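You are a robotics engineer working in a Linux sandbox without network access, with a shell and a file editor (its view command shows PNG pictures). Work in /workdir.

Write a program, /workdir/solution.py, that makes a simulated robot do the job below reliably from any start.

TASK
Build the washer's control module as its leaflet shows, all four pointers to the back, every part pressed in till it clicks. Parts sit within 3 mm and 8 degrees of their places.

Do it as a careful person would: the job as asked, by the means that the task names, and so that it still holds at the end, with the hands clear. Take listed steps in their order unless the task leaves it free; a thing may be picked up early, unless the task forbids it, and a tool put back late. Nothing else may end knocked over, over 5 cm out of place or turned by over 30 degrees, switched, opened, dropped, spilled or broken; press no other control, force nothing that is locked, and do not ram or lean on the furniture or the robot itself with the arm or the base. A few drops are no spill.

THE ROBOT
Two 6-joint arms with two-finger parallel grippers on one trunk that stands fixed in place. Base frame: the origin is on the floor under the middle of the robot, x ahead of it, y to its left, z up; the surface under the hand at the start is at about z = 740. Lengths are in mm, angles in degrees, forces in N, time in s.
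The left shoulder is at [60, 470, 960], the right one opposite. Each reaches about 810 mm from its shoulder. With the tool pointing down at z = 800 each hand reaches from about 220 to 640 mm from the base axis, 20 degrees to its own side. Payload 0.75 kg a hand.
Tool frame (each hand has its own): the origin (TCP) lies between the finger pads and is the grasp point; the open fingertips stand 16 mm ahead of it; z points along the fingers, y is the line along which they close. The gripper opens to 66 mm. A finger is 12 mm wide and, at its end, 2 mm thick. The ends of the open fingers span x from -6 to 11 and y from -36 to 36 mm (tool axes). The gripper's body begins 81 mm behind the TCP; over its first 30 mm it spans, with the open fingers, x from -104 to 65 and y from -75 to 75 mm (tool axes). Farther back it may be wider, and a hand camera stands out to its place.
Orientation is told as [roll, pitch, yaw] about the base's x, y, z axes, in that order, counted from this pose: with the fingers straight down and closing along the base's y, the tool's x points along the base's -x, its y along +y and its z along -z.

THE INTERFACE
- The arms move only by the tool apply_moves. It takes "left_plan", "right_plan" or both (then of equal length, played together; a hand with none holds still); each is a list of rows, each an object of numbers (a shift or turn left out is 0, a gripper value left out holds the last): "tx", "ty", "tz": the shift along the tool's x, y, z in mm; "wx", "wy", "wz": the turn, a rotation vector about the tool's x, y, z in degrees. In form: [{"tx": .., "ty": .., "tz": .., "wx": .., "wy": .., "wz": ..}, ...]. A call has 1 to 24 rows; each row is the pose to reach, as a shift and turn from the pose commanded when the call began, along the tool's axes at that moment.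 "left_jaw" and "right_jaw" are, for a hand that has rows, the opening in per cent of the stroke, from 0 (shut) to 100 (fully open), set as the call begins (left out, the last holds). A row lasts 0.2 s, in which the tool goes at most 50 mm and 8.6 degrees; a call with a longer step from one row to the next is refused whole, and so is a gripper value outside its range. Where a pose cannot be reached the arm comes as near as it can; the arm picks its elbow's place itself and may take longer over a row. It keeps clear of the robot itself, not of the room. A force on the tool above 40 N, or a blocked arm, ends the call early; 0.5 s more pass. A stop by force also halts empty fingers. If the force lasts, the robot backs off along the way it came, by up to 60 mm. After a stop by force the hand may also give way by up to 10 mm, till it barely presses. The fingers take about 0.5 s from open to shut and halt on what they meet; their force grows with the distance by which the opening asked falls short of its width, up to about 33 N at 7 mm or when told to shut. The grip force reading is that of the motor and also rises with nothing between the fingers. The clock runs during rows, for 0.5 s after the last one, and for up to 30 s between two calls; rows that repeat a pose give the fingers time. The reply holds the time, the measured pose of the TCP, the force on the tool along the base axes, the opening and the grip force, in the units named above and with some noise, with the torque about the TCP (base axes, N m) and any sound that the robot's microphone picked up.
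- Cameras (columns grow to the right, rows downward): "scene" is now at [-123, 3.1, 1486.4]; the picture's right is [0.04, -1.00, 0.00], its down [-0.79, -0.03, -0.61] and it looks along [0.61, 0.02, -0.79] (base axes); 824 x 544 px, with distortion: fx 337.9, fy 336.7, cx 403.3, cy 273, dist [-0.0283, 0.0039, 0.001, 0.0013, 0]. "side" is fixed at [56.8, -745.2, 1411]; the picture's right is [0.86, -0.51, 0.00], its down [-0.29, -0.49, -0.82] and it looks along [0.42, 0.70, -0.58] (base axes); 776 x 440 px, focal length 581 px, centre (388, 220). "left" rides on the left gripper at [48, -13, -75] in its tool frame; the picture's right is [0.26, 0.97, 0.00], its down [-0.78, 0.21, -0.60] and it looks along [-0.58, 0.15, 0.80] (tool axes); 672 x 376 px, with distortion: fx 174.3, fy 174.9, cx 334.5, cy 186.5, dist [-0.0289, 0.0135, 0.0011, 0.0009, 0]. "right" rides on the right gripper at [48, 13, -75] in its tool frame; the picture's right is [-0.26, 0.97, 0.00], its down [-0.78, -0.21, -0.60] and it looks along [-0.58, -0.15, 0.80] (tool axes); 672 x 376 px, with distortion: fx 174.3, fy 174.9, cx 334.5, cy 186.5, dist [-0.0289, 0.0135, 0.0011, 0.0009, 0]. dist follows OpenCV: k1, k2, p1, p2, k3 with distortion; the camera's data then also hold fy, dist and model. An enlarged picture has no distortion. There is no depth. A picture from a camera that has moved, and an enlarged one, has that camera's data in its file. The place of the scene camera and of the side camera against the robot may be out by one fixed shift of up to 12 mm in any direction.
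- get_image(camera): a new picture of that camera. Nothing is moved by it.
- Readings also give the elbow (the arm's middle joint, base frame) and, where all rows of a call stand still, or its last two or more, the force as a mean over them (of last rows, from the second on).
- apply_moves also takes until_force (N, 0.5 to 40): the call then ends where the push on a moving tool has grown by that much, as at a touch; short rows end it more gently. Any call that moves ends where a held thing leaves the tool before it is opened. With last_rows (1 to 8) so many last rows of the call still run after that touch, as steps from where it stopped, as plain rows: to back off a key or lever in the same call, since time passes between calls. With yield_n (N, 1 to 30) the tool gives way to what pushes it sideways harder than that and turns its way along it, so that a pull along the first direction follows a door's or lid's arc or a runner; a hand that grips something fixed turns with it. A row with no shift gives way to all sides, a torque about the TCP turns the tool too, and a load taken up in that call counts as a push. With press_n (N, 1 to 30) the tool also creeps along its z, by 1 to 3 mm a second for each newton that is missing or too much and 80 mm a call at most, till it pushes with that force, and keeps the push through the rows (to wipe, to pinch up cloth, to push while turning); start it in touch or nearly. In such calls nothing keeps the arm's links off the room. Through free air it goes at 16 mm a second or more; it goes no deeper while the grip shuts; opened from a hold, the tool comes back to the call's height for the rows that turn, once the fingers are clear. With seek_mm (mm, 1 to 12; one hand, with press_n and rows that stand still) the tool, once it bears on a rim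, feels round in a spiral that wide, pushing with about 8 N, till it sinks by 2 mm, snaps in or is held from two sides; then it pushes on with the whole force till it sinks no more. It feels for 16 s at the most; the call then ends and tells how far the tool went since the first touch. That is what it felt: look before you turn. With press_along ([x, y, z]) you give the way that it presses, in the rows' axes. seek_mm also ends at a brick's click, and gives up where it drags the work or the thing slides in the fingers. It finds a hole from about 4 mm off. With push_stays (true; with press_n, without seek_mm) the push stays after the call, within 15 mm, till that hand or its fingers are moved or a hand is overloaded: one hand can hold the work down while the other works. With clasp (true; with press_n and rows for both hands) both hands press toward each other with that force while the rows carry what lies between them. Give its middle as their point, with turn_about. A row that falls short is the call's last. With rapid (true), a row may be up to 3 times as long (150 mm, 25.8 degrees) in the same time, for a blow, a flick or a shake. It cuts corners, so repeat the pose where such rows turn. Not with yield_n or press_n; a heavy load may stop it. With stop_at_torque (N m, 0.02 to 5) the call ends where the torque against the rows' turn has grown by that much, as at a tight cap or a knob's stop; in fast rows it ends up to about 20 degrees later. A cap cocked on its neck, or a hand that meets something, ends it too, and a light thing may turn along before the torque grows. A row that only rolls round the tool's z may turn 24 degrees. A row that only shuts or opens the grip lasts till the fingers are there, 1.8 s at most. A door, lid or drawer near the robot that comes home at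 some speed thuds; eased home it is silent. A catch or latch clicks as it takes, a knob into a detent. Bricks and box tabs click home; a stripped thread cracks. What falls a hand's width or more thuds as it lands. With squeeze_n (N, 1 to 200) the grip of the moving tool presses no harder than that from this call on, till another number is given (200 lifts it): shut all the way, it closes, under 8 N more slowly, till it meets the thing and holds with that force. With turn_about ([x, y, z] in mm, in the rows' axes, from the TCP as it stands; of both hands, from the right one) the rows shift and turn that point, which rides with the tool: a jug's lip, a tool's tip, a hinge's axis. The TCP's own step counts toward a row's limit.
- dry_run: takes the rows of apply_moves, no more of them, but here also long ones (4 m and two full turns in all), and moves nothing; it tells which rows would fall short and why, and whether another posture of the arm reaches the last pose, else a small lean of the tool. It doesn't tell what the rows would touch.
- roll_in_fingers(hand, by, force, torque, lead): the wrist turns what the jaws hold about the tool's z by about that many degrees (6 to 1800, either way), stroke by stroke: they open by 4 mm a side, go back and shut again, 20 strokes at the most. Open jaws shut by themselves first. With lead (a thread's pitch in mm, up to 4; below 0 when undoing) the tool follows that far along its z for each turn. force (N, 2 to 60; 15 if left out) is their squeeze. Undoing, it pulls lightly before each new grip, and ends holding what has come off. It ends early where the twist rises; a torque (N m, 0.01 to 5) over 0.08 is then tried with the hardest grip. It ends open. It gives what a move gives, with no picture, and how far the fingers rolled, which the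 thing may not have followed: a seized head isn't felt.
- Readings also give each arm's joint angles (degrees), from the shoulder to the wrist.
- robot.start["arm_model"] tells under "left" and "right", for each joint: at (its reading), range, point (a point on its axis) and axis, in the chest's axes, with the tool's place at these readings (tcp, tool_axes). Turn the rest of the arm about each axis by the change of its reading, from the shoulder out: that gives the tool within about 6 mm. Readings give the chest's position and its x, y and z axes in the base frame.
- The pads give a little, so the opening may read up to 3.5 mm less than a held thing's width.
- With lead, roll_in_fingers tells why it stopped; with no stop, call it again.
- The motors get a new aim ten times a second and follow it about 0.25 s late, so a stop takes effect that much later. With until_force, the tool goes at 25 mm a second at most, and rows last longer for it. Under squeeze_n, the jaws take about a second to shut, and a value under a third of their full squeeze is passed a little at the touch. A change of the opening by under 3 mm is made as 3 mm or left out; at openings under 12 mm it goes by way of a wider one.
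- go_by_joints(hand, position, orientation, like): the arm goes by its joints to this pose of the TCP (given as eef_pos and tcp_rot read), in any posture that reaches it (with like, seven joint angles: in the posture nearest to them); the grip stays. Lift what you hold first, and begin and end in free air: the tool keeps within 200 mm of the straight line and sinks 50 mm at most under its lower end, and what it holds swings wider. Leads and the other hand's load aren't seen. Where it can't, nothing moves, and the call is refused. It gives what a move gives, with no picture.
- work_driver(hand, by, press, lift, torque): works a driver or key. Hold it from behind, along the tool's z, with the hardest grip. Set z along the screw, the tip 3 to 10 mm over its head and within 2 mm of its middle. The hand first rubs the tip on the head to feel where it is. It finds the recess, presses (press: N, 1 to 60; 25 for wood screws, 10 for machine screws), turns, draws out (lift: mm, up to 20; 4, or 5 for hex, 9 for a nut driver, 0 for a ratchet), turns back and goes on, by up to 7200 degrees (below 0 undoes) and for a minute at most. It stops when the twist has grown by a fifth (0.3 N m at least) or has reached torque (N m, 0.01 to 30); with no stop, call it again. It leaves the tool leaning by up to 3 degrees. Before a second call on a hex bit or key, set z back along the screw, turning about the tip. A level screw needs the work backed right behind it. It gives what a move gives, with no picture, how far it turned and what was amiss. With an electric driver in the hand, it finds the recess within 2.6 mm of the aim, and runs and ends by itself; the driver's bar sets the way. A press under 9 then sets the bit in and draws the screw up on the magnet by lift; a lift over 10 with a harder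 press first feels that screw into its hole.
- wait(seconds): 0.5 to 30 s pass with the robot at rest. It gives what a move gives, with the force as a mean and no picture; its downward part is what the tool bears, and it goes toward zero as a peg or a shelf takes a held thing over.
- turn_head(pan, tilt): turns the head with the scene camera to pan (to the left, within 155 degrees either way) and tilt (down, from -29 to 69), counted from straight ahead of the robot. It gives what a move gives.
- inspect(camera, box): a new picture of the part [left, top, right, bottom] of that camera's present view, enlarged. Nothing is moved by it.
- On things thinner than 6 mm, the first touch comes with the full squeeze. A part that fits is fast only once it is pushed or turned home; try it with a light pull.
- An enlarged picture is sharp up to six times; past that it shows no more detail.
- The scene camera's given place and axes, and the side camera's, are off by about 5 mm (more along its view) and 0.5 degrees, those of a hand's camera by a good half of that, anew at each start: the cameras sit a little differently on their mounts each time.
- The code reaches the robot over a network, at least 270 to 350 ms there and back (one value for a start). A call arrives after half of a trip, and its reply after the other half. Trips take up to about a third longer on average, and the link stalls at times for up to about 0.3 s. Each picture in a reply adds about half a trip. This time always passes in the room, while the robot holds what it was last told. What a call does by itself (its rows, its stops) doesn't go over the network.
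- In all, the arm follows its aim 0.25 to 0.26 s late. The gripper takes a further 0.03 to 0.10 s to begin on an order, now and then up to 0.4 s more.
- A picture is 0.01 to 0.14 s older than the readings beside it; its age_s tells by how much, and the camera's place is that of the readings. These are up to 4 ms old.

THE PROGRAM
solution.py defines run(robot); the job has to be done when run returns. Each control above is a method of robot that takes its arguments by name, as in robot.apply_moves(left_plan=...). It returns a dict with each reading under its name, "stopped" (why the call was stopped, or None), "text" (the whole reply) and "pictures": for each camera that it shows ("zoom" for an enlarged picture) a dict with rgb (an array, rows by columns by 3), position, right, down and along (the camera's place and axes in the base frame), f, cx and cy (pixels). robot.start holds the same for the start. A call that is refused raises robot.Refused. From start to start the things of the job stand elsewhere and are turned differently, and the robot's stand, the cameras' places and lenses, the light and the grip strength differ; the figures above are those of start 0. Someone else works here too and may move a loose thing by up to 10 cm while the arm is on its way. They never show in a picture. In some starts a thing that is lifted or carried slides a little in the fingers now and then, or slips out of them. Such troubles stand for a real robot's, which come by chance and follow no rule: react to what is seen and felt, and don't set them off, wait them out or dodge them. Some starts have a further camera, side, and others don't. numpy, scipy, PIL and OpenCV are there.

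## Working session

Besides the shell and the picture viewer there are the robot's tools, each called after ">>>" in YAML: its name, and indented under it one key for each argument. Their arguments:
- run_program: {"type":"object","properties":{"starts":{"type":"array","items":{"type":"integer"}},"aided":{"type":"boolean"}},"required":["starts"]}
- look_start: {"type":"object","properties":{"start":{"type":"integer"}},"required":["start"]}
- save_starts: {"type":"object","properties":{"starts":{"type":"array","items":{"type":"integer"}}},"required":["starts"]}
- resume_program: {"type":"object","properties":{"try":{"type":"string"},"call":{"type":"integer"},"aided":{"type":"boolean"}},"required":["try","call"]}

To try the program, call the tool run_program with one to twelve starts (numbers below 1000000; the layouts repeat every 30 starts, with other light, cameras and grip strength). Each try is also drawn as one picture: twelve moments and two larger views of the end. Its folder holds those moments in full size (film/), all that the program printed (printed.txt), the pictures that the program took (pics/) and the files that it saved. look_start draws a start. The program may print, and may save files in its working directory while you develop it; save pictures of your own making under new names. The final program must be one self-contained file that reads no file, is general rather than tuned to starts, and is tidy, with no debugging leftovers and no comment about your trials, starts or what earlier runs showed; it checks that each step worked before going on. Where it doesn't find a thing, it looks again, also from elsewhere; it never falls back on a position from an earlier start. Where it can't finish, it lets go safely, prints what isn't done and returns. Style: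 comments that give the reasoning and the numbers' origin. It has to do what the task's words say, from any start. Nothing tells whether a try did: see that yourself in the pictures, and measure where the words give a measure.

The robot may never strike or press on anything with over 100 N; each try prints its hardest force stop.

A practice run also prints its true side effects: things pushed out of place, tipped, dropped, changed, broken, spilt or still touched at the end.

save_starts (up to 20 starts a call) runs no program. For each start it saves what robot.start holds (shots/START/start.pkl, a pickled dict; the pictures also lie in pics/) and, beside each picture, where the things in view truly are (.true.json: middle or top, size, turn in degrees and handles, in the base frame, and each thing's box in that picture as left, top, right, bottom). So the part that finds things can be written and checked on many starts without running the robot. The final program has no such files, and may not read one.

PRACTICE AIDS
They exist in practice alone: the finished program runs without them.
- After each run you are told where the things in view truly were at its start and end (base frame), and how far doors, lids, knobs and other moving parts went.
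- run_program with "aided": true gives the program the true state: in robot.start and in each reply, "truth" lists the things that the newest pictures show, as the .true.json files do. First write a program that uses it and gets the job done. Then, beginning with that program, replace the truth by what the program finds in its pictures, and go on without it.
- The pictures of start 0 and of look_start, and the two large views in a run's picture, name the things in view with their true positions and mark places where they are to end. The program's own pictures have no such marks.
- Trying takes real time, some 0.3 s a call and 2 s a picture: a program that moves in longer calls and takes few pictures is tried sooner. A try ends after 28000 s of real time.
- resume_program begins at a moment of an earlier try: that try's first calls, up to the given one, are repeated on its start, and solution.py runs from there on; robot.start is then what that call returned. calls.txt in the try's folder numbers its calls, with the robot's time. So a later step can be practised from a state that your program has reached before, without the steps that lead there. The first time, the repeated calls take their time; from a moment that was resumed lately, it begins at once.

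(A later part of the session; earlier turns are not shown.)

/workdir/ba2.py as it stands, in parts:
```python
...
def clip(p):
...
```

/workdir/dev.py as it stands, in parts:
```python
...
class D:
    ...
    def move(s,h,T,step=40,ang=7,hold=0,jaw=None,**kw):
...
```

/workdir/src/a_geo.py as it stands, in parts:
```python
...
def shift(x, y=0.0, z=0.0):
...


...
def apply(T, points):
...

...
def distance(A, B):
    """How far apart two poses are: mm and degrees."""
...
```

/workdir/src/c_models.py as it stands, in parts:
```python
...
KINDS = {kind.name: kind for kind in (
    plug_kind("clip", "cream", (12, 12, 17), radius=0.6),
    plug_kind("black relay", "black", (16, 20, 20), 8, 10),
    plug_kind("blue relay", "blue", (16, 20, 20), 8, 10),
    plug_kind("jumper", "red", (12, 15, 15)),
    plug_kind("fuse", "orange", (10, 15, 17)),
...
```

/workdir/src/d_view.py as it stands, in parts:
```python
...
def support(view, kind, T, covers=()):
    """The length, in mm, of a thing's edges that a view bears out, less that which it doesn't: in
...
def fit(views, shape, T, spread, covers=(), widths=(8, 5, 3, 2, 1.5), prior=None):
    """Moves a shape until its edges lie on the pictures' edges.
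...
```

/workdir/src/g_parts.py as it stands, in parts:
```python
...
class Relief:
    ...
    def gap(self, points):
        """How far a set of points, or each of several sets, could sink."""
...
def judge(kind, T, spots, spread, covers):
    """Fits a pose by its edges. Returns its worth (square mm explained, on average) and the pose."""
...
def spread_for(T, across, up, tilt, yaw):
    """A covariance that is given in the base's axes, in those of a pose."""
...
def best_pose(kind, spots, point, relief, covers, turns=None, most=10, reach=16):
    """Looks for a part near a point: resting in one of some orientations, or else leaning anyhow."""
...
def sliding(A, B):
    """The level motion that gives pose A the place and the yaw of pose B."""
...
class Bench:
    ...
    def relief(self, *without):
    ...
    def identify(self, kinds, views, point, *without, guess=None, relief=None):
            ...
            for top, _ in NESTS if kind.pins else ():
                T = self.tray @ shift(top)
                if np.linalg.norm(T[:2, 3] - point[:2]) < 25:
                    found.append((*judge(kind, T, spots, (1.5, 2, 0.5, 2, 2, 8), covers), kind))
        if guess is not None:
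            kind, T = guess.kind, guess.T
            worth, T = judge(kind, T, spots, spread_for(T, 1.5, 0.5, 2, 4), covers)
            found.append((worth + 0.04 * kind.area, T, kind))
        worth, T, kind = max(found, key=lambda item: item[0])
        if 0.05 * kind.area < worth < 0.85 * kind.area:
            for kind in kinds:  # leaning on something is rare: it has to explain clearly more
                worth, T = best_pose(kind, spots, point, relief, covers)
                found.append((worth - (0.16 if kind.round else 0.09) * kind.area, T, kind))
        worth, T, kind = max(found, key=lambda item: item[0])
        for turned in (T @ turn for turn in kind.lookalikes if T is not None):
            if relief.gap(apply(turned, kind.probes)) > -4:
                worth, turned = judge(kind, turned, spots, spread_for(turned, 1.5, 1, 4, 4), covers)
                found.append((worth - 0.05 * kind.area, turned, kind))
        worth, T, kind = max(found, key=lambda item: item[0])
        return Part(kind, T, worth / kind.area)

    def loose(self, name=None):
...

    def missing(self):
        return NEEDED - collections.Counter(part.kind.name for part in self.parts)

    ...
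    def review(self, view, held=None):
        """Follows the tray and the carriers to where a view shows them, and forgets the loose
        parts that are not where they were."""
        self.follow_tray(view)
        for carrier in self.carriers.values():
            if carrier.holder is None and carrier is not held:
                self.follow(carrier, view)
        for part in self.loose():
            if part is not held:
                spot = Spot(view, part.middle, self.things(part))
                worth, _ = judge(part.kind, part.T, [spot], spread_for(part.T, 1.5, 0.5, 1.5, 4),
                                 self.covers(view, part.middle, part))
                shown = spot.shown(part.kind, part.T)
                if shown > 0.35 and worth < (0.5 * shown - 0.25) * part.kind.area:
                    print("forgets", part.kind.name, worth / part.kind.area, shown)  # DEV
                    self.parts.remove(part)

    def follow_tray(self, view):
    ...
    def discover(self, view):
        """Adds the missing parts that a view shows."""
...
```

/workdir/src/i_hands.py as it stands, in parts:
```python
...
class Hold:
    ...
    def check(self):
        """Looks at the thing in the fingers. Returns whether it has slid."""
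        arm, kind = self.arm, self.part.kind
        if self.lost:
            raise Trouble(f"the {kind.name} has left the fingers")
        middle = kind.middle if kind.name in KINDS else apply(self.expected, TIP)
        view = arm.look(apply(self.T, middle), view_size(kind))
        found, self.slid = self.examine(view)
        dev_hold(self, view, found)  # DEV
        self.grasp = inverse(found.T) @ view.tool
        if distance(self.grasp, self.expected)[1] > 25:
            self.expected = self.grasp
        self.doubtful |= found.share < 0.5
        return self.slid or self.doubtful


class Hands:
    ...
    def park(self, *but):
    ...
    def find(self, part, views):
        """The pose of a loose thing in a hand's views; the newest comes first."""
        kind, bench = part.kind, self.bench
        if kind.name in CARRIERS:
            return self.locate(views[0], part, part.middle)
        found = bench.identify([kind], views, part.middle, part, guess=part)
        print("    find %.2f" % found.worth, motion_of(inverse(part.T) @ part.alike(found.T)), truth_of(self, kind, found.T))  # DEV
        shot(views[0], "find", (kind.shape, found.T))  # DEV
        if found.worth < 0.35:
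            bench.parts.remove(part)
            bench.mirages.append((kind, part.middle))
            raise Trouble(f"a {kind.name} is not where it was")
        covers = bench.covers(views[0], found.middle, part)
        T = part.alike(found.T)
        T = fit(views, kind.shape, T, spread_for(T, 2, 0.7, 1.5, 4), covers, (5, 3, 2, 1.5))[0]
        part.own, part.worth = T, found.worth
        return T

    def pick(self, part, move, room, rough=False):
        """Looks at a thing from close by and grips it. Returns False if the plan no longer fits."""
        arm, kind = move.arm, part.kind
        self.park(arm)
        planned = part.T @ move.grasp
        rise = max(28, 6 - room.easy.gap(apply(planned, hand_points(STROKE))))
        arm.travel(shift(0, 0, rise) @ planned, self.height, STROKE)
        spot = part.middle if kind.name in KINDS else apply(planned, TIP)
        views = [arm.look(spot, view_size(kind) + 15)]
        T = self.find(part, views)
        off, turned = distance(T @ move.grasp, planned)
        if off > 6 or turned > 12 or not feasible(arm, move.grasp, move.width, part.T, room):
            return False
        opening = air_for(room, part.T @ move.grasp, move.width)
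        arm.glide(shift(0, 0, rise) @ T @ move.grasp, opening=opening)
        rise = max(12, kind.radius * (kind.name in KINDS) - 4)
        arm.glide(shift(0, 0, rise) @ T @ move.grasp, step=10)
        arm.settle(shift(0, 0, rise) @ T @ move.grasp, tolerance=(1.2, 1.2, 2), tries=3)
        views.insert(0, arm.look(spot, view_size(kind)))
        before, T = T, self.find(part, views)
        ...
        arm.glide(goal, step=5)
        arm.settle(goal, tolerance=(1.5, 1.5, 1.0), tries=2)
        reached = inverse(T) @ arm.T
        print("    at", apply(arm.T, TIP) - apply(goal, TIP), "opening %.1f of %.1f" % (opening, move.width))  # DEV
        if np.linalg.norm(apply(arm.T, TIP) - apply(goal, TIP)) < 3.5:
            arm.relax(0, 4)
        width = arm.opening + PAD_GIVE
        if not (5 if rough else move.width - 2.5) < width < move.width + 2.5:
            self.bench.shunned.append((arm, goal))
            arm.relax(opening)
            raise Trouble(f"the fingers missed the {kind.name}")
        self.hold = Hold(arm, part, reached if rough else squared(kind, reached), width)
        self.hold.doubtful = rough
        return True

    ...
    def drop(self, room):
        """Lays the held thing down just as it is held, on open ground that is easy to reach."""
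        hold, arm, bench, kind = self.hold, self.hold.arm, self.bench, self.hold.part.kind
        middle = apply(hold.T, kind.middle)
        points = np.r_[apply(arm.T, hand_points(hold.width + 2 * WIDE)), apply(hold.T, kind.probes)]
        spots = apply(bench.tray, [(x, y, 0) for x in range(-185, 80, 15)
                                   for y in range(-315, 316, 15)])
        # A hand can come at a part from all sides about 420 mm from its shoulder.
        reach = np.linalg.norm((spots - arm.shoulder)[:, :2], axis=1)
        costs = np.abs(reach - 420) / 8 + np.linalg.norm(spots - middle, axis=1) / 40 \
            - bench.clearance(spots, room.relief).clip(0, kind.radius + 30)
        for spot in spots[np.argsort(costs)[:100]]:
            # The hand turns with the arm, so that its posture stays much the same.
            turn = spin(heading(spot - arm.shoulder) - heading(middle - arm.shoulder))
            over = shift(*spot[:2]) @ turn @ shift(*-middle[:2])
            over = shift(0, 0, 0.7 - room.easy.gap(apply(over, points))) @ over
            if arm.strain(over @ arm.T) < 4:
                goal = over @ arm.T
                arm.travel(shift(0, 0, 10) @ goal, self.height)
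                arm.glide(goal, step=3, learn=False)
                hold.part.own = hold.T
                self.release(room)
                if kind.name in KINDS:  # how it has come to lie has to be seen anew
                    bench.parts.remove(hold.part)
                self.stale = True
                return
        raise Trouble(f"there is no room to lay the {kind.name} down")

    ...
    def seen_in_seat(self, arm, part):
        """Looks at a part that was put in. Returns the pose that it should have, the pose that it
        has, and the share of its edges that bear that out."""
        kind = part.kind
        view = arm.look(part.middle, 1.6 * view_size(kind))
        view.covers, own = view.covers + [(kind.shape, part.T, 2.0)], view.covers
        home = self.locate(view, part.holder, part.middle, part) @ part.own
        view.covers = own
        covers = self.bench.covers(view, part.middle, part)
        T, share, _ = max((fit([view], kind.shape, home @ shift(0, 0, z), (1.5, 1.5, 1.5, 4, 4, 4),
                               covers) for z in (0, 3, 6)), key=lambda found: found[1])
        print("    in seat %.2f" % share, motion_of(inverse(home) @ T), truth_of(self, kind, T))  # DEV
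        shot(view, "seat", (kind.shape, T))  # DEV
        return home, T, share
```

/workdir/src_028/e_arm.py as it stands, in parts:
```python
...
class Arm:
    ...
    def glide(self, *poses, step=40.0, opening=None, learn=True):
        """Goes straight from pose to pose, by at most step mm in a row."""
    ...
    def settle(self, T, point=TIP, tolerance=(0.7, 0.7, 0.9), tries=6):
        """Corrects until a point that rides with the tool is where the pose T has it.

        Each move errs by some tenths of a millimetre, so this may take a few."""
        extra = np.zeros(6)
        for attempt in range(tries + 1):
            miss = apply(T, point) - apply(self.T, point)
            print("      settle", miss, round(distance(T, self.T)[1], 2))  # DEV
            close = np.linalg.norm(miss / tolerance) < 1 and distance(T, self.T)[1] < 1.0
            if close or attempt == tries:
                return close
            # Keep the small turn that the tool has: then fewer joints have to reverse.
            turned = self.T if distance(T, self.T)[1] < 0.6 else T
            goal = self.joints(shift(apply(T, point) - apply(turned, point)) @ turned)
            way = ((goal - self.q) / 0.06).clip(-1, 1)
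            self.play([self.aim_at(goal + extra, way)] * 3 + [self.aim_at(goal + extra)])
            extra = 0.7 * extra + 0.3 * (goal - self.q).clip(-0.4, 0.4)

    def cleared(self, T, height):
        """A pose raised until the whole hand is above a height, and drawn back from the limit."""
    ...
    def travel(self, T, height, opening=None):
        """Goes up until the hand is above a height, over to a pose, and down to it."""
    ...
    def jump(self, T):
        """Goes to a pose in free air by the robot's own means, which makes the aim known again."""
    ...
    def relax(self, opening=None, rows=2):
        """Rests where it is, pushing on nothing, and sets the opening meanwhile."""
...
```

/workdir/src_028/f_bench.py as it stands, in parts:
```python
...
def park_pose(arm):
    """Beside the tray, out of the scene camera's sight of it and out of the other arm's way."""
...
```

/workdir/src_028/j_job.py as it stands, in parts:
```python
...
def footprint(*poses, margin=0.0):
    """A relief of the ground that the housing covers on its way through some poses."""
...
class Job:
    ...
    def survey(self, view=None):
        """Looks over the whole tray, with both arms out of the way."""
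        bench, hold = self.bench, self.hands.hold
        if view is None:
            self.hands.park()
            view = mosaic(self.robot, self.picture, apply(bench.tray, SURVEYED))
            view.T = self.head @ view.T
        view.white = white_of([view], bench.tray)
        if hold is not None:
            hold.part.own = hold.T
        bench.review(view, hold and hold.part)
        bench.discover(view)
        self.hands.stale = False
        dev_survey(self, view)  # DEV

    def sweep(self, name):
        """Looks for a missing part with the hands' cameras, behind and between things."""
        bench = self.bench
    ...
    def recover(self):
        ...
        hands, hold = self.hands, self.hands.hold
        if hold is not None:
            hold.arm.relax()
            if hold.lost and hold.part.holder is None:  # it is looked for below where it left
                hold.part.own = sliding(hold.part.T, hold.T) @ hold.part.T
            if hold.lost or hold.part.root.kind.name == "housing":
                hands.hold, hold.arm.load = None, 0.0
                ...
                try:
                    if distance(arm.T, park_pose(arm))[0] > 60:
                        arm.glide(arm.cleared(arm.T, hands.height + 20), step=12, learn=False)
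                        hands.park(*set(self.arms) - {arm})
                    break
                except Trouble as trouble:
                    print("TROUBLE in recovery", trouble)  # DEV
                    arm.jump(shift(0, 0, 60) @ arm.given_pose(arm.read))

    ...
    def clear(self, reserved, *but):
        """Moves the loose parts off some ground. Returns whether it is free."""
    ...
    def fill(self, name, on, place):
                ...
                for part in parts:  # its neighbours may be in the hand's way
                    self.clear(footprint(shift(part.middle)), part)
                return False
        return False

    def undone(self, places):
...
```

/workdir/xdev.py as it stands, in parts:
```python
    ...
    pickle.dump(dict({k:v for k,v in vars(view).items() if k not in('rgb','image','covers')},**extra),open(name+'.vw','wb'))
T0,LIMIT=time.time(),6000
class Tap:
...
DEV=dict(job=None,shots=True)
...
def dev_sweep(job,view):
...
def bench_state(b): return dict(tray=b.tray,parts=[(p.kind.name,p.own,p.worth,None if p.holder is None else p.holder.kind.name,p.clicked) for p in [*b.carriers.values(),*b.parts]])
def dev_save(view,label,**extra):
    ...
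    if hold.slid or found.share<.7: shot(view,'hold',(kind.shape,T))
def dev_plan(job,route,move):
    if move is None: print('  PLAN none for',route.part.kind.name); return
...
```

```bash
cd /workdir; cp -r src src_ctx10; python - <<'EOF'
import re
def sub(f,a,b,n=1):
    s=open(f).read(); assert s.count(a)>=1,(f,a); s=s.replace(a,b) if n==0 else s.replace(a,b,n); open(f,'w').write(s)
f='src/i_hands.py'
sub(f,'''        if distance(self.grasp, self.expected)[1] > 25:
            self.expected = self.grasp
        self.doubtful |= found.share < 0.5
''','''        turned = distance(self.grasp, self.expected)[1]
        if turned > 25:
            self.expected = self.grasp
        self.doubtful |= found.share < 0.5 or turned > 75
''')
sub(f,'''        if found.worth < 0.35:
''','''        dev_find(self, part, views)  # DEV
        if found.worth < 0.2:  # a part in glare still comes to 0.3, the bare mat to far below 0
''')
sub(f,'''    def pick(self, part, move, room, rough=False):
        """Looks at a thing from close by and grips it. Returns False if the plan no longer fits."""
        arm, kind = move.arm, part.kind
''','''    def pick(self, part, move, room, rough=False):
        """Takes a thing into a hand. After a failure, another grasp and view will be preferred."""
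        try:
            return self.grip(part, move, room, rough)
        except Trouble:
            self.bench.shunned.append((move.arm, part.T @ move.grasp))
            raise

    def grip(self, part, move, room, rough):
        """Looks at a thing from close by and grips it. Returns False if the plan no longer fits."""
        arm, kind = move.arm, part.kind
''')
sub(f,'''            self.bench.shunned.append((arm, goal))
            arm.relax(opening)
''','''            arm.relax(opening)
''')
sub(f,'''        self.hold.doubtful = rough
''','''        self.hold.doubtful = rough or kind.round and T[2, 2] < 0.8  # its pointer may not have shown
''')
sub(f,'''                               covers) for z in (0, 3, 6)), key=lambda found: found[1])
''','''                               covers) for z in (0, 3, 6)), key=lambda found: found[1])
        dev_seat(self, part, view, home, T)  # DEV
        # A part whose pins point another way would have sunk just as if they had gone in.
        pins = max(support(view, kind, T, covers)[1], 0) + 10
        for turned in [T @ turn for turn in kind.lookalikes]:
            turned = fit([view], kind.shape, turned, (1, 1, 1, 2, 2, 2), covers, (4, 2.5, 1.5))[0]
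            shown = support(view, kind, turned, covers)[1]
            if shown > pins:
                T, pins = turned, shown
''')
f='src/e_arm.py'
sub(f,'''            extra = 0.7 * extra + 0.3 * (goal - self.q).clip(-0.4, 0.4)
''','''            # A joint's miss is mostly chance up to 0.35 degrees, and mostly lasting beyond that.
            miss = goal - self.q
            extra = (extra + 0.7 * miss - 0.45 * miss.clip(-0.35, 0.35)).clip(-1.2, 1.2)
''')
f='src/h_plan.py'
sub(f,'''    leans = np.r_[np.arange(0, 60, 7.5), np.arange(60, 180, 45 if kind.round else 15)] \\
        if kind.name in KINDS else np.arange(0, 56, 5)
''','''    steep = np.arange(75, 180, 30) if kind.round else np.arange(60, 180, 15)
    leans = np.r_[np.arange(0, 60, 7.5), steep] if kind.name in KINDS else np.arange(0, 56, 5)
''')
f='src/j_job.py'
sub(f,'''                    if distance(arm.T, park_pose(arm))[0] > 60:
                        arm.glide(arm.cleared(arm.T, hands.height + 20), step=12, learn=False)
                        hands.park(*set(self.arms) - {arm})
                    break
''','''                    if distance(arm.T, park_pose(arm))[0] > 60:
                        arm.glide(arm.cleared(arm.T, hands.height + 20), step=12, learn=False)
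                        arm.travel(park_pose(arm), hands.height)
                    arm.jump(park_pose(arm))  # a stop changes the aim of the idle arm, too
                    break
''')
sub(f,'''                bench.discover(view)
                dev_sweep(self, view)  # DEV
''','''                bench.discover(view)
                dev_sweep(self, view)  # DEV
        if not bench.loose(name):  # what was taken for a mirage deserves another look
            bench.mirages.clear()
            self.survey()
''')
f='src/g_parts.py'
sub(f,'''        if 0.05 * kind.area < worth < 0.85 * kind.area:
            for kind in kinds:  # leaning on something is rare: it has to explain clearly more
                worth, T = best_pose(kind, spots, point, relief, covers)
                found.append((worth - (0.16 if kind.round else 0.09) * kind.area, T, kind))
''','''        if worth < 0.85 * kind.area and (guess is not None or worth > 0.05 * kind.area):
            for kind in kinds:  # leaning on something is rare: it has to explain clearly more
                worth, T = best_pose(kind, spots, point, relief, covers)
                rarity = 0.16 if kind.round else 0.13 if spots[0].close else 0.09
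                found.append((worth - rarity * kind.area, T, kind))
''')
sub('xdev.py','T0,LIMIT=time.time(),6000','T0,LIMIT=time.time(),4300')
sub('xdev.py','def dev_plan(','''def dev_find(hands,part,views):
    b=hands.bench; dev_save(views[0],'find',state=bench_state(b),index=[*b.carriers.values(),*b.parts].index(part),kind=part.kind.name,tray=b.tray,point=part.middle)
def dev_seat(hands,part,view,home,T):
    b=hands.bench; dev_save(view,'seat',state=bench_state(b),index=[*b.carriers.values(),*b.parts].index(part),kind=part.kind.name,tray=b.tray,home=home,found=T)
def dev_plan(''')
EOF
cat tmp/fs.py; cat tmp/fcmp.py; grep -n "NO WAY" -B6 -A6 runs/028_start13/log.txt | cut -c1-200 | head -60
```

```text
import sys,time; sys.path.insert(0,'/workdir/tmp')
from hs import *
cv2.setNumThreads(1)
def bench_of(state):
    b=Bench(state['tray']); allp=[]
    for name,own,worth,holder,clicked in state['parts']:
        p=b.carriers[name] if name in CARRIERS else Part(KINDS[name],own,worth)
        p.own,p.clicked,p.holder=own,clicked,holder and b.carriers[holder]
        if name in KINDS: b.parts.append(p)
        allp.append(p)
    return b,allp
def one(f):
    v=loadp(f); k=KINDS[v.kind]; b,allp=bench_of(v.state); t=time.time()
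    g=None if v.index is None else allp[v.index]
    p=b.identify([k],[v],g.middle if g else v.point,*([g] if g else []),guess=g)
    r=dict(f=f,name=v.name,kind=v.kind,T=p.T,worth=p.worth,guess=g and g.T,t=time.time()-t,line=getattr(v,'line',''))
    if p.T is not None:
        covers=b.covers(v,p.middle,*([g] if g else [])); sp=Spot(v,p.middle,b.things(*([g] if g else [])))
        r.update(e=err(v,k,p.T),e0=g and err(v,k,g.T),share=fit([sp.sharp],k.shape,p.T,np.full(6,.01),covers,(2,))[1],support=support(sp.sharp,k,p.T,covers),gain=sp.gain(k,p.T)/k.area,move=g and distance(g.alike(p.T),g.T))
    return r
if __name__=='__main__':
    from multiprocessing import Pool
    F=sorted(glob.glob('runs/%s_start*/v*_find.pkl'%sys.argv[1]))[::int(sys.argv[3]) if len(sys.argv)>3 else 1]
    R=Pool(2).map(one,F,4); pickle.dump(R,open(sys.argv[2],'wb')); print(len(R),'time',np.mean([r['t'] for r in R]))
import sys; sys.path.insert(0,'/workdir/tmp')
from hs import *
A=pickle.load(open(sys.argv[1],'rb')); B=pickle.load(open(sys.argv[2],'rb')); A={a['name']:a for a in A}
crops=[];labels=[]
print('worth pct',np.percentile([b['worth'] for b in B],[1,2,5,10,50,90]).round(2))
for b in B:
    a=A.get(b['name'],b); k=KINDS[b['kind']]
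    if b['T'] is None or a['T'] is None: print(b['name'],b['kind'],'none',a['worth'],b['worth']); continue
    Ta=Part(k,b['T']).alike(a['T']); d=distance(Ta,b['T']); e=b['e']
    if (d[0]>2.5 or d[1]>8) and not (e and e[0]<3.6 and abs(e[1])<4) or b["worth"]<.42 or e and (50>e[0]>6.5 or abs(e[1])>6):
        f=lambda e:'%.1f %.0f'%e if e else '-'
        print(b['name'],b['kind'],'G' if b['guess'] is not None else ' ','old %.2f'%a['worth'],f(a['e']),'| new %.2f'%b['worth'],f(e),'| d %.1f %.0f'%d)
        v=loadp(b['f']); big=v.facing(apply(b['T'],k.middle),50,0.2)
        im=draw(big,k.shape,a['T'],v.covers); crops.append(draw(big,k.shape,b['T'],v.covers,im,(255,0,255))); labels.append(b['name']+' %.2f'%b['worth'])
montage(crops[:40],8,'tmp/o.png',250,labels[:40])
1441-      shot 1282
1442-    in seat 0.83 [-0.24  0.33  2.1   2.17  0.99  0.06] TRUTH err [-0.2 -0.7  2.4] tilt 2/0 yaw -0/-1
1443-      shot 1282
1444-  FETCH knob left inf [-15.65  48.78   1.47] lean 0 21.052484881655943
1445-PLACE[1282 2632s cpu 204 real 3050] knob (13.0, -72.0, 6.0)
1446-  FETCH knob left inf [-15.65  48.78   1.47] lean 0 21.052484881655943
1447:NO WAY knob 1
1448-  FETCH knob left inf [-15.65  48.78   1.47] lean 0 21.052484881655943
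1449-PLACE[1282 2632s cpu 205 real 3051] dial (2.0, 56.0, 6.0)
1450-  PLAN[1282 2632s] pick dial right 3.3 at [-193. -288.   10.] lean 46>45 close Y tip [0.  0.  9.2] -> knob board [-98.  91.  22.]
1451-      follow 26 [0.6  0.06 0.7 ] [-0.08  0.07 -0.27  0.05  0.32 -0.4 ] [-0.34  1.   -1.   -1.   -1.    1.  ]
1452-    find 1.32 [-0.1   0.09  0.8   0.34 -0.53  0.44] TRUTH err [0.2 0.1 1.5] tilt 1/0 yaw -106/-106
1453-      shot 1286
--
1500-follows housing 0.92 [ 0.28 -7.07  0.14  0.05 -0.12  0.27]
1501-SURVEY 1330 missing {}
1502-   doubtful knob 0.86 [-16.  49.   1.] TRUTH err [ 72.3  35.8 -30.5] tilt 1/0 yaw -103/2
1503-  FETCH knob left inf [-15.65  48.78   1.47] lean 0 21.052484881655943
1504-PLACE[1330 2722s cpu 208 real 3165] knob (13.0, -72.0, 6.0)
1505-  FETCH knob left inf [-15.65  48.78   1.47] lean 0 21.052484881655943
1506:NO WAY knob 1
1507-follows tray 0.96 [-0.11 -0.   -0.04 -0.01  0.    0.01]
1508-follows housing 0.92 [-0.02 -0.01  0.15  0.07 -0.11  0.01]
1509-SURVEY 1336 missing {}
1510-   doubtful knob 0.86 [-16.  49.   1.] TRUTH err [ 72.3  35.8 -30.5] tilt 1/0 yaw -103/2
1511-  FETCH knob left inf [-15.65  48.78   1.47] lean 0 21.052484881655943
1512-PLACE[1336 2722s cpu 210 real 3173] knob (13.0, -72.0, 6.0)
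1513-  FETCH knob left inf [-15.65  48.78   1.47] lean 0 21.052484881655943
1514:NO WAY knob 1
1515-follows tray 0.96 [-0.11 -0.   -0.03 -0.01  0.    0.01]
1516-follows housing 0.92 [ 0.01  0.01  0.15  0.04 -0.12 -0.01]
1517-SURVEY 1342 missing {}
1518-   doubtful knob 0.86 [-16.  49.   1.] TRUTH err [ 72.3  35.8 -30.5] tilt 1/0 yaw -103/2
1519-  FETCH knob left inf [-15.65  48.78   1.47] lean 0 21.052484881655943
1520-PLACE[1342 2722s cpu 212 real 3180] knob (13.0, -72.0, 6.0)
1521-  FETCH knob left inf [-15.65  48.78   1.47] lean 0 21.052484881655943
1522:NO WAY knob 1
1523-STEP FAILED [('knob', 'knob board', (13, -72, 6))]
1524-follows tray 0.96 [-0.11 -0.   -0.03 -0.01  0.    0.01]
1525-follows housing 0.92 [-0.01 -0.    0.15  0.08 -0.12  0.01]
1526-SURVEY 1348 missing {}
1527-   doubtful knob 0.86 [-16.  49.   1.] TRUTH err [ 72.3  35.8 -30.5] tilt 1/0 yaw -103/2
```

```bash
cd /workdir; grep -n "knob" runs/028_start13/log.txt | grep -v "locate\|follows" | cut -c1-190 | sed -n 1,40p; ls runs/028_start13 | grep survey | tail -12
```

```text
177:PLACE[187 453s cpu 68 real 586] knob board (-37.0, 0.0, 15.7)
178:  PLAN[187 453s] pick knob board right 3.0 at [  36. -230.   17.] lean 30>30 close X tip [-14.  -16.    4.8] -> housing [-97.  36.  16.]
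197:  PLAN[201 481s] held knob board right 0.4 at [  36. -230.   17.] lean 30>30 close X tip [-14.  -15.9   5.4] -> housing [-97.  36.  16.]
1016:  PLAN[909 1911s] pick green key left 3.0 at [-156. -181.    6.] lean 45>45 close Y tip [0.  0.  5.5] -> knob board [-111.   20.   25.]
1031:  PLAN[920 1935s] held green key left 0.9 at [-156. -180.    7.] lean 41>46 close Y tip [0.4 0.1 4.8] -> knob board [-111.   20.   25.]
1059:  PLAN[941 1972s] pick yellow key left 4.7 at [-145. -135.    6.] lean 45>45 close Y tip [0.  0.  5.5] -> knob board [-111.   -8.   25.]
1073:  PLAN[951 1994s] held yellow key left 2.5 at [-145. -135.    7.] lean 46>45 close Y tip [ 0.6 -0.   5.4] -> knob board [-111.   -8.   25.]
1094:  PLAN[966 2022s] pick blue key left 5.4 at [-21. 313.   6.] lean 37>52 close Y tip [0.  0.  5.5] -> knob board [-111.  -36.   25.]
1113:  PLAN[981 2051s] held blue key left 3.5 at [-21. 313.   6.] lean 33>53 close Y tip [0.5 0.  7.1] -> knob board [-111.  -36.   25.]
1138:  PLAN[1000 2086s] pick display left 9.7 at [-87. 318.  10.] lean 52>38 close Y tip [3.  0.  9.5] -> knob board [-95.  52.  26.]
1326:STEP FAILED [('display', 'knob board', (2, 16, 10.5))]
1330:PLACE[1188 2445s cpu 199 real 2837] knob (13.0, -44.0, 6.0)
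1331:  PLAN[1188 2445s] pick knob left 0.3 at [-191.   88.   10.] lean 0>0 close Y tip [0.  0.  9.2] -> knob board [-84.  -8.  22.]
1347:  PLAN[1201 2477s] held knob left 0.0 at [-190.   88.   11.] lean 1>0 close Y tip [0.2 0.2 9.7] -> knob board [-84.  -8.  22.]
1371:PLACE[1221 2517s cpu 200 real 2914] knob (13.0, -16.0, 6.0)
1372:  PLAN[1221 2517s] pick knob left 2.2 at [113. 146.  -1.] lean 15>15 close X tip [ 0.   0.  15.3] -> knob board [-85.  21.  22.]
1388:  PLAN[1233 2542s] held knob left 0.1 at [112. 146.   1.] lean 13>13 close X tip [-0.5  0.4 16. ] -> knob board [-85.  21.  22.]
1395:   doubtful knob 0.86 [-16.  49.   1.] TRUTH err [ 70.3  55.8 -30.5] tilt 1/0 yaw -103/0
1396:  FETCH knob left inf [-15.65  48.78   1.47] lean 0 21.052484881655943
1397:PLACE[1247 2567s cpu 203 real 2959] knob (13.0, -16.0, 6.0)
1398:  PLAN[1247 2567s] pick knob right 3.0 at [ -65. -218.   10.] lean 30>30 close X tip [ 0.   0.  12.2] -> knob board [-85.  21.  22.]
1416:  PLAN[1260 2594s] held knob right 2.1 at [ -65. -219.   12.] lean 31>30 close X tip [-0.4 -0.8 12. ] -> knob board [-85.  21.  22.]
1444:  FETCH knob left inf [-15.65  48.78   1.47] lean 0 21.052484881655943
1445:PLACE[1282 2632s cpu 204 real 3050] knob (13.0, -72.0, 6.0)
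1446:  FETCH knob left inf [-15.65  48.78   1.47] lean 0 21.052484881655943
1447:NO WAY knob 1
1448:  FETCH knob left inf [-15.65  48.78   1.47] lean 0 21.052484881655943
1450:  PLAN[1282 2632s] pick dial right 3.3 at [-193. -288.   10.] lean 46>45 close Y tip [0.  0.  9.2] -> knob board [-98.  91.  22.]
1469:  PLAN[1298 2667s] held dial right 2.1 at [-193. -288.   11.] lean 46>45 close Y tip [-1.5 -1.   9. ] -> knob board [-98.  91.  22.]
1502:   doubtful knob 0.86 [-16.  49.   1.] TRUTH err [ 72.3  35.8 -30.5] tilt 1/0 yaw -103/2
1503:  FETCH knob left inf [-15.65  48.78   1.47] lean 0 21.052484881655943
1504:PLACE[1330 2722s cpu 208 real 3165] knob (13.0, -72.0, 6.0)
1505:  FETCH knob left inf [-15.65  48.78   1.47] lean 0 21.052484881655943
1506:NO WAY knob 1
1510:   doubtful knob 0.86 [-16.  49.   1.] TRUTH err [ 72.3  35.8 -30.5] tilt 1/0 yaw -103/2
1511:  FETCH knob left inf [-15.65  48.78   1.47] lean 0 21.052484881655943
1512:PLACE[1336 2722s cpu 210 real 3173] knob (13.0, -72.0, 6.0)
1513:  FETCH knob left inf [-15.65  48.78   1.47] lean 0 21.052484881655943
1514:NO WAY knob 1
1518:   doubtful knob 0.86 [-16.  49.   1.] TRUTH err [ 72.3  35.8 -30.5] tilt 1/0 yaw -103/2
v1119_survey.pkl
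v1130_survey.pkl
v1141_survey.pkl
v1155_survey.pkl
v1166_survey.pkl
v1177_survey.pkl
v1188_survey.pkl
v1247_survey.pkl
v1330_survey.pkl
v1336_survey.pkl
v1342_survey.pkl
v1348_survey.pkl
```

View /workdir/runs/028_start13/s1330_survey.jpg

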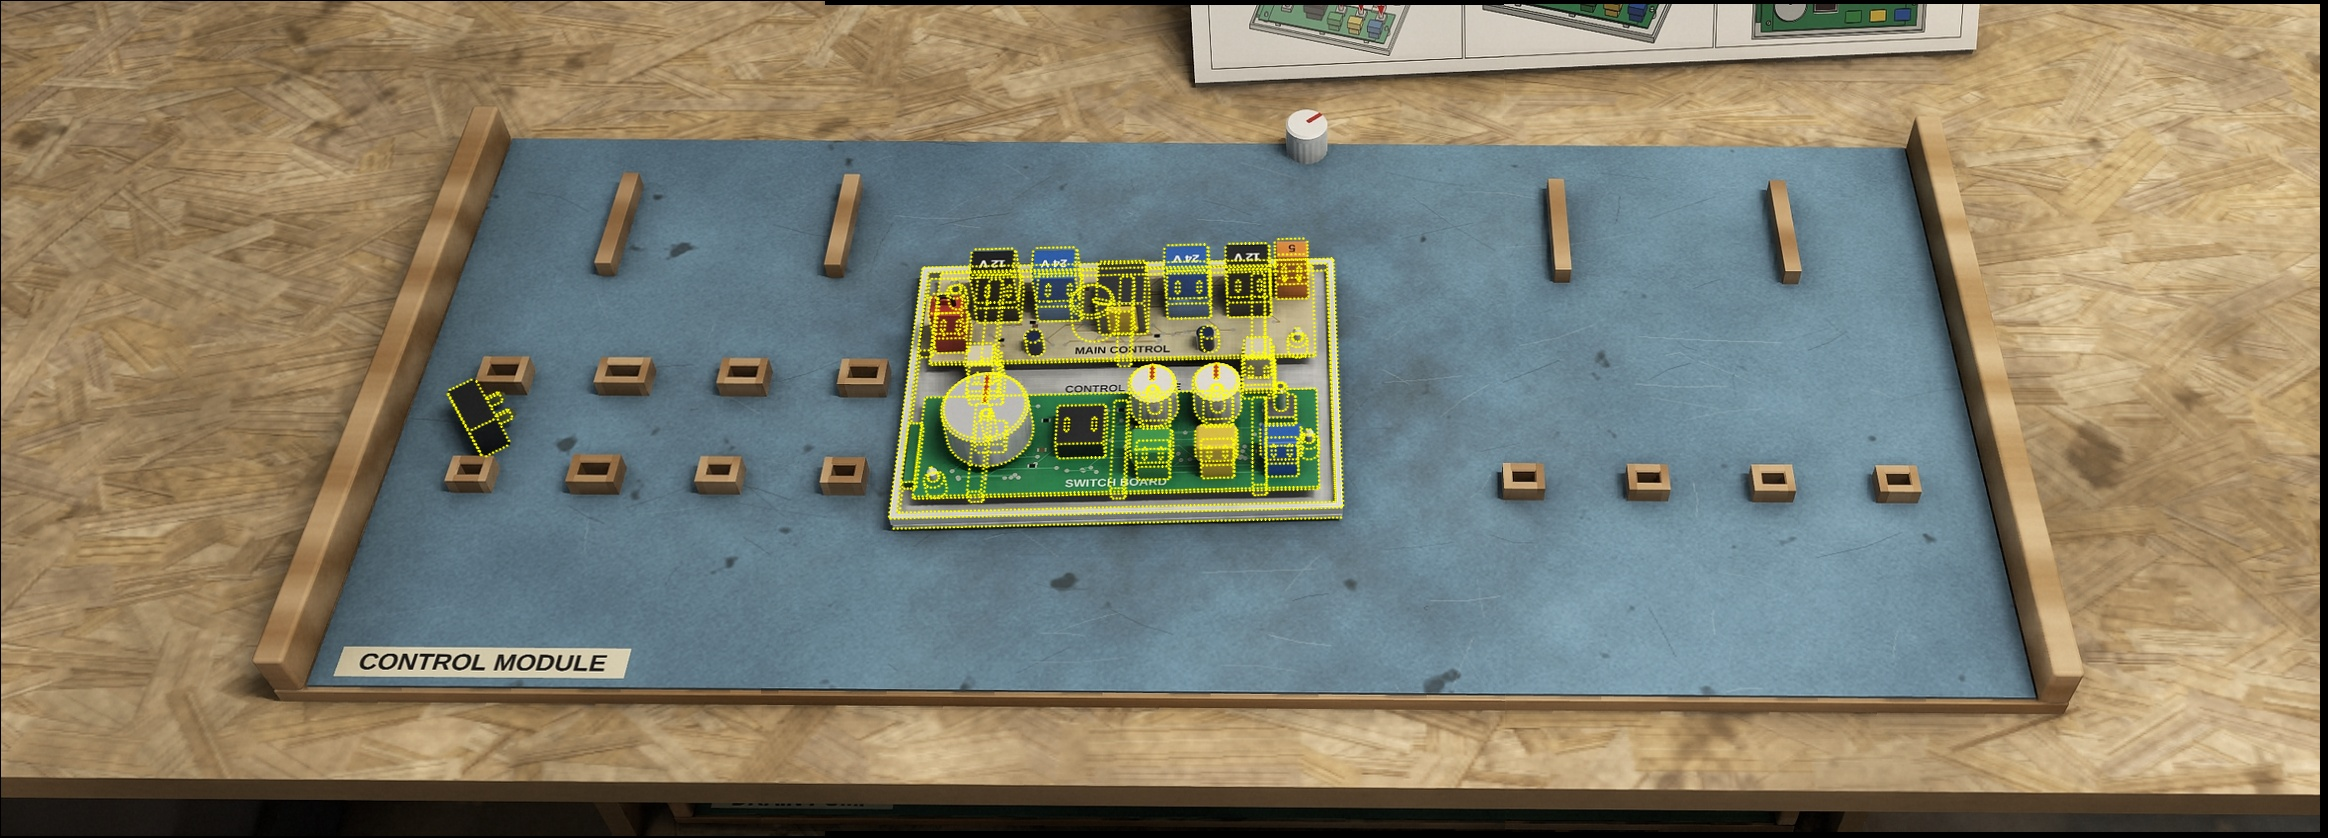

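```bash
cd /workdir; sed -n 1372,1396p runs/028_start13/log.txt | cut -c1-170
```

```text
  PLAN[1221 2517s] pick knob left 2.2 at [113. 146.  -1.] lean 15>15 close X tip [ 0.   0.  15.3] -> knob board [-85.  21.  22.]
      follow 30 [0.04 1.04 1.45] [-0.04 -0.38  0.5  -0.19 -0.29  0.06] [-0.08  1.    1.   -1.   -1.    1.  ]
    find 0.84 [-0.37  0.44  0.68  0.32  0.87 -0.91] TRUTH err [0.1 0.3 1.3] tilt 1/0 yaw 49/50
      shot 1224
      follow 2 [ 1.37  1.27 -0.13] [-0.09  0.03  0.01 -0.28 -0.24  0.19] [-1.    0.19 -1.    1.    1.   -1.  ]
      follow 3 [0.93 0.61 0.45] [-0.05 -0.08  0.11 -0.17 -0.27 -0.17] [-0.76  1.    1.   -1.   -1.    1.  ]
      settle [1.   0.6  0.48] 0.35
    find 0.86 [-0.08 -0.09  0.63  0.03  0.22  0.12] TRUTH err [0.3 0.2 3.2] tilt 1/0 yaw 50/50
      shot 1227
      follow 4 [1.47 0.21 4.15] [-0.04 -0.66  0.61 -0.17 -0.64  0.32] [-0.65  1.   -1.    0.23 -1.   -1.  ]
      settle [1.64 0.18 4.23] 0.76
      settle [ 1.57 -1.03  4.84] 0.48
      settle [ 0.9  -0.57  0.25] 0.56
    at [-0.9   0.57 -0.25] opening 29.0 of 21.0
      follow 6 [0.2  0.14 3.16] [-0.02 -0.42  0.24 -0.   -0.04 -0.  ] [ 0.03 -1.   -1.    0.46  1.   -0.94]
    hold 0.94 [ 0.1  0.1 -1.  -0.9 -0.6 -0.5] | 0.95 [ 0.4 -0.8 -0.5 -3.9 -1.1 -1.1] apart 0.27 open 19.4 TRUTH err [ 0.3 -0.1  1.6] tilt 1/3 yaw 49/49 
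  PLAN[1233 2542s] held knob left 0.1 at [112. 146.   1.] lean 13>13 close X tip [-0.5  0.4 16. ] -> knob board [-85.  21.  22.]
TROUBLE the left arm was stopped: stopped in row 5 (left hand): the held thing left the tool; the commanded pose is now the measured one
      follow 3 [ 1.2  -1.42  5.28] [ 0.03 -0.28 -0.49  0.02  0.33  0.06] [ 0.04 -1.   -1.   -0.62  1.    1.  ]
      follow 14 [-4.31 -0.15  0.53] [-0.42 -0.53  0.4   0.35  0.56  0.04] [-1. -1.  1. -1.  1. -1.]
follows tray 0.96 [ 0.01  0.14 -0.03 -0.01  0.    0.  ]
follows housing 0.92 [-0.57  0.3   0.06  0.07 -0.13  0.23]
SURVEY 1247 missing {}
   doubtful knob 0.86 [-16.  49.   1.] TRUTH err [ 70.3  55.8 -30.5] tilt 1/0 yaw -103/0
  FETCH knob left inf [-15.65  48.78   1.47] lean 0 21.052484881655943
```

```bash
cd /workdir; python - <<'EOF'
def sub(f,a,b,n=1):
    s=open(f).read(); assert s.count(a)>=1,(f,a); s=s.replace(a,b) if n==0 else s.replace(a,b,n); open(f,'w').write(s)
f='src/j_job.py'
sub(f,'''            if hold.lost and hold.part.holder is None:  # it is looked for below where it left
                hold.part.own = sliding(hold.part.T, hold.T) @ hold.part.T
''','''            if hold.lost and hold.part.holder is None:  # a board is looked for below where it left
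                hold.part.own = sliding(hold.part.T, hold.T) @ hold.part.T
                self.bench.forget(hold.part)
''')
sub(f,'''                    self.clear(footprint(shift(part.middle)), part)
                return False
''','''                    self.clear(footprint(shift(part.middle)), part)
                    bench.forget(part)  # or it may lie otherwise than it was seen
                return False
''')
f='src/g_parts.py'
sub(f,'''    def missing(self):
''','''    def forget(self, part):
        """Drops a small part from the list, so that it will be looked for anew."""
        self.parts = [other for other in self.parts if other is not part]

    def missing(self):
''')
sub(f,'''                    self.parts.remove(part)
''','''                    self.forget(part)
''')
f='src/i_hands.py'
sub(f,'''            bench.parts.remove(part)
''','''            bench.forget(part)
''')
sub(f,'''                if kind.name in KINDS:  # how it has come to lie has to be seen anew
                    bench.parts.remove(hold.part)
''','''                bench.forget(hold.part)  # how it has come to lie has to be seen anew
''')
EOF
grep -n "parts.remove" src/*.py; (OMP_NUM_THREADS=1 timeout 560 python tmp/fs.py 028 tmp/fs3.pkl) ; python tmp/fcmp.py tmp/fs2.pkl tmp/fs3.pkl
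```

```text
616 time 0.6897469534502401
worth pct [0.33 0.4  0.56 0.66 0.91 1.11]
0/0422 black relay G old 0.88 2.1 -1 | new 0.67 2.4 28 | d 3.9 29
0/0425 black relay G old 0.85 2.1 -1 | new 0.62 2.5 28 | d 4.0 29
0/0472 black relay   old 0.40 - | new 0.40 - | d 0.0 0
0/0483 black relay G old 0.38 1.0 2 | new 0.38 1.0 2 | d 0.0 0
0/0858 yellow key G old 0.52 - | new 0.37 - | d 16.5 80
0/0861 yellow key G old 0.14 - | new 0.32 - | d 20.8 85
10/0097 fuse G old 0.39 1.5 -0 | new 0.39 1.5 -0 | d 0.0 0
10/0722 blue relay G old 0.40 2.0 -3 | new 0.40 2.0 -3 | d 0.0 0
10/1067 fuse   old 0.28 - | new 0.28 - | d 0.0 0
10/1078 fuse G old 0.37 1.8 1 | new 0.37 1.8 1 | d 0.0 0
13/0582 black relay G old -0.70 8.0 0 | new -0.70 8.0 0 | d 0.0 0
18/0413 blue relay   old 0.33 - | new 0.33 - | d 0.0 0
18/0699 fuse   old 0.49 - | new 0.47 - | d 10.1 6
18/0773 yellow key G old -0.07 - | new -0.07 - | d 0.0 0
18/0909 display G old 0.92 8.6 0 | new 0.92 8.6 0 | d 0.0 0
18/0913 display G old 0.78 8.2 1 | new 0.78 8.2 1 | d 0.0 0
19/0574 black relay G old 0.89 8.7 -90 | new 0.89 8.7 -90 | d 0.0 0
19/0580 black relay G old 0.89 8.7 -90 | new 0.89 8.7 -90 | d 0.0 0
19/0705 fuse   old 0.43 - | new 0.41 - | d 12.5 100
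5/0906 green key   old 0.70 - | new 0.66 - | d 0.7 9
7/0770 fuse none -inf -inf
7/0818 fuse   old 0.31 - | new 0.29 - | d 8.4 35
7/0829 fuse G old 0.38 0.9 2 | new 0.38 0.9 2 | d 0.0 0
```

View /workdir/tmp/o.png

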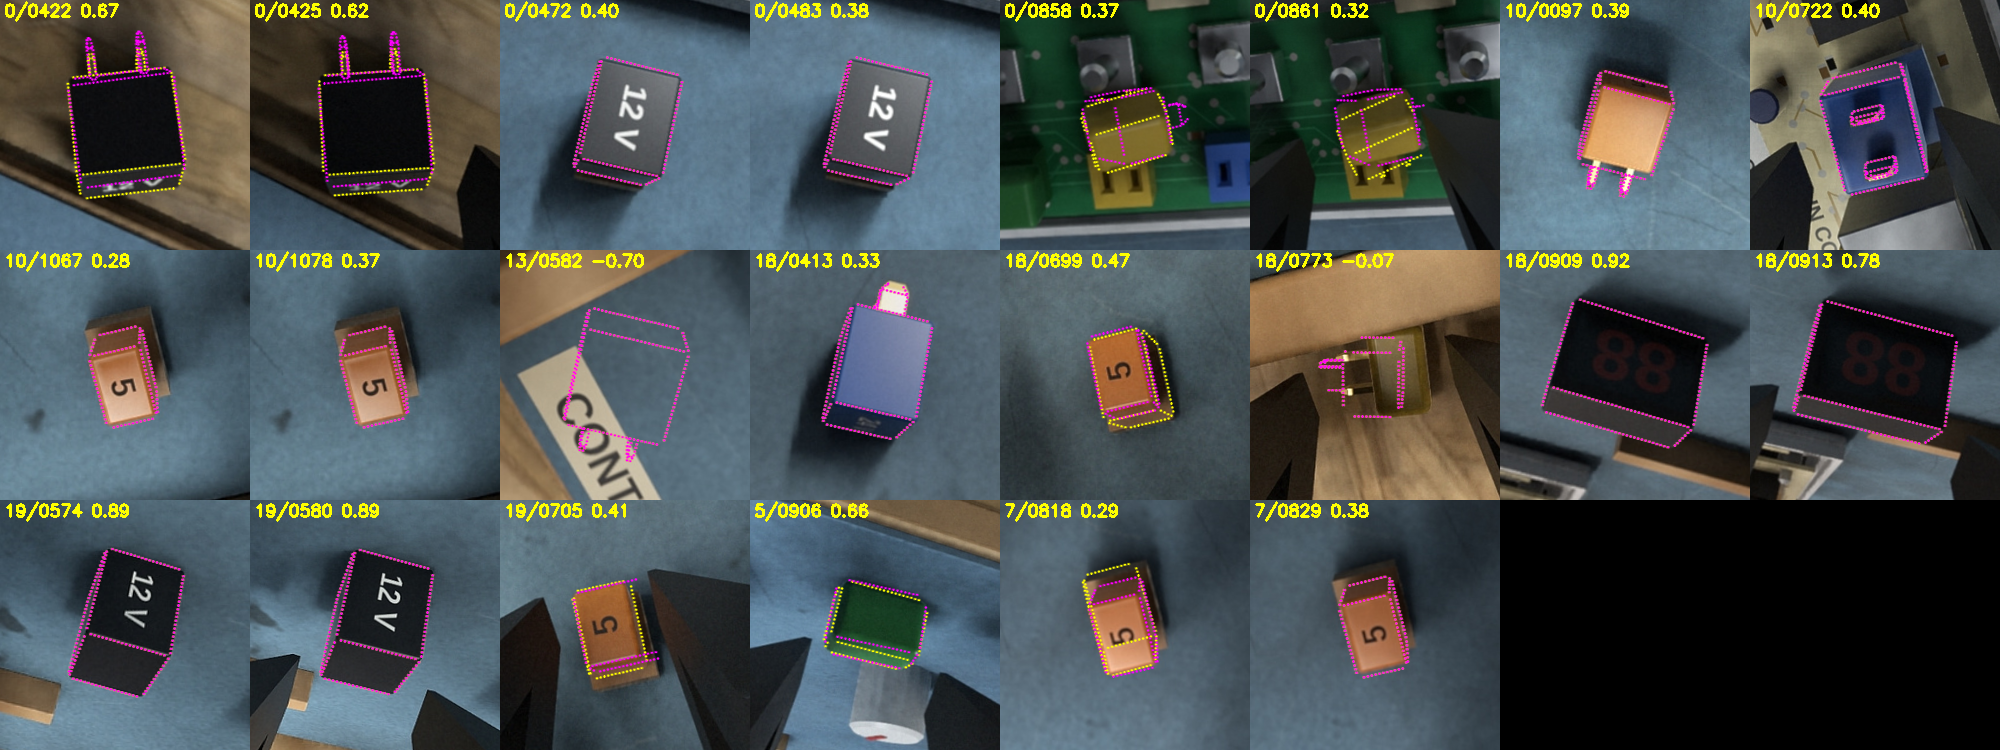

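```bash
cd /workdir; python - <<'EOF'
def sub(f,a,b,n=1):
    s=open(f).read(); assert s.count(a)>=1,(f,a); s=s.replace(a,b) if n==0 else s.replace(a,b,n); open(f,'w').write(s)
f='src/g_parts.py'
sub(f,'''        worth, T, kind = max(found, key=lambda item: item[0])
        for turned in (T @ turn for turn in kind.lookalikes if T is not None):
            if relief.gap(apply(turned, kind.probes)) > -4:
                worth, turned = judge(kind, turned, spots, spread_for(turned, 1.5, 1, 4, 4), covers)
                found.append((worth - 0.05 * kind.area, turned, kind))
''','''        for _, T, kind in sorted(found, key=lambda item: -item[0])[:3 if spots[0].close else 1]:
            for other in (T @ turn for turn in kind.lookalikes if T is not None):
                if relief.gap(apply(other, kind.probes)) > -4:
                    worth, other = judge(kind, other, spots, spread_for(other, 1.5, 1, 4, 4), covers)
                    found.append((worth - 0.08 * kind.area, other, kind))
''')
EOF
(OMP_NUM_THREADS=1 timeout 560 python tmp/fs.py 028 tmp/fs4.pkl) ; python tmp/fcmp.py tmp/fs2.pkl tmp/fs4.pkl | cut -c1-110; sed -n 1,40p tmp/det.py
```

```text
616 time 0.7464616376084167
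worth pct [0.33 0.41 0.55 0.66 0.91 1.11]
0/0472 black relay   old 0.40 - | new 0.40 - | d 0.0 0
0/0483 black relay G old 0.38 1.0 2 | new 0.38 1.0 2 | d 0.0 0
0/0861 yellow key G old 0.14 - | new 0.30 - | d 25.2 148
10/0097 fuse G old 0.39 1.5 -0 | new 0.39 1.5 -0 | d 0.0 0
10/0622 blue relay G old 1.04 3.7 -1 | new 1.01 5.0 -5 | d 4.9 5
10/1067 fuse   old 0.28 - | new 0.28 - | d 0.0 0
10/1078 fuse G old 0.37 1.8 1 | new 0.37 1.8 1 | d 0.0 0
13/0582 black relay G old -0.70 8.0 0 | new -0.70 8.0 0 | d 0.0 0
13/0824 fuse   old 0.74 - | new 0.74 - | d 12.3 87
18/0413 blue relay   old 0.33 - | new 0.33 - | d 0.0 0
18/0699 fuse   old 0.49 - | new 0.47 - | d 10.1 6
18/0773 yellow key G old -0.07 - | new -0.07 - | d 0.0 0
18/0909 display G old 0.92 8.6 0 | new 0.92 8.6 0 | d 0.0 0
18/0913 display G old 0.78 8.2 1 | new 0.77 5.7 -0 | d 13.2 178
19/0574 black relay G old 0.89 8.7 -90 | new 0.89 8.7 -90 | d 0.0 0
19/0580 black relay G old 0.89 8.7 -90 | new 0.89 8.7 -90 | d 0.0 0
19/0705 fuse   old 0.43 - | new 0.41 - | d 12.5 100
5/0906 green key   old 0.70 - | new 0.66 - | d 0.7 9
7/0770 fuse none -inf -inf
7/0818 fuse   old 0.31 - | new 0.29 - | d 8.4 35
7/0829 fuse G old 0.38 0.9 2 | new 0.38 0.9 2 | d 0.0 0
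import sys,time; sys.path.insert(0,'/workdir')
from core import *; from truth import *
SC=[(0,'runs/010_start0/scene')]+[(n,f'runs/013_start{n}/scene') for n in(1,3,4,5,6,7,8)]
NM={'nylon clip':'clip','jumper plug':'jumper','plug-in fuse':'fuse','display module':'display','cycle dial':'dial','option knob':'knob'}
if __name__=='__main__':
  crops=[];labels=[]
  for n,f in SC:
    if len(sys.argv)>1 and str(n) not in sys.argv[1:]: continue
    v=loadv(f); tray=v.tray; t0=time.time(); v.white=white_of([v],tray)
    b=Bench(tray); b.discover(v); TR=rel(n)
    print(n,'missing',dict(b.missing()),'%.1f s'%(time.time()-t0),' '.join('%.2f'%p.worth for p in b.parts))
    for p in b.parts:
        kind,T=p.kind,p.T
        c=apply(inverse(tray)@T,(0,0,(kind.height-kind.pins)/2)); tilt=angle_between(T[:3,2],EZ)
        tr=min(TR,key=lambda t:np.linalg.norm(t[1]-c)); known=kind.name not in('blue key','yellow key')
        bad=known and (np.linalg.norm(tr[1]-c)>1.6 or abs(tilt-tr[3])>5 or NM.get(tr[0],tr[0])!=kind.name or kind.round and abs(wrap(heading(T[:3,0])-tr[2]-90))>6)
        if bad: print('  %-12s %.2f'%(kind.name,p.worth),c.round(0),'%3.0f %3.0f'%(tilt,heading(T[:3,0])),'|',tr[0],(c-tr[1]).round(1),tr[3],tr[2])
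        if bad or p.worth<.7 or not known and abs(tilt-90)>3:
            im=draw(v.facing(p.middle,50,.25),kind.shape,T); crops.append(im); labels.append('%d %s %.2f'%(n,kind.name[:7],p.worth))
  montage(crops,8,'tmp/o.png',200,labels)
```

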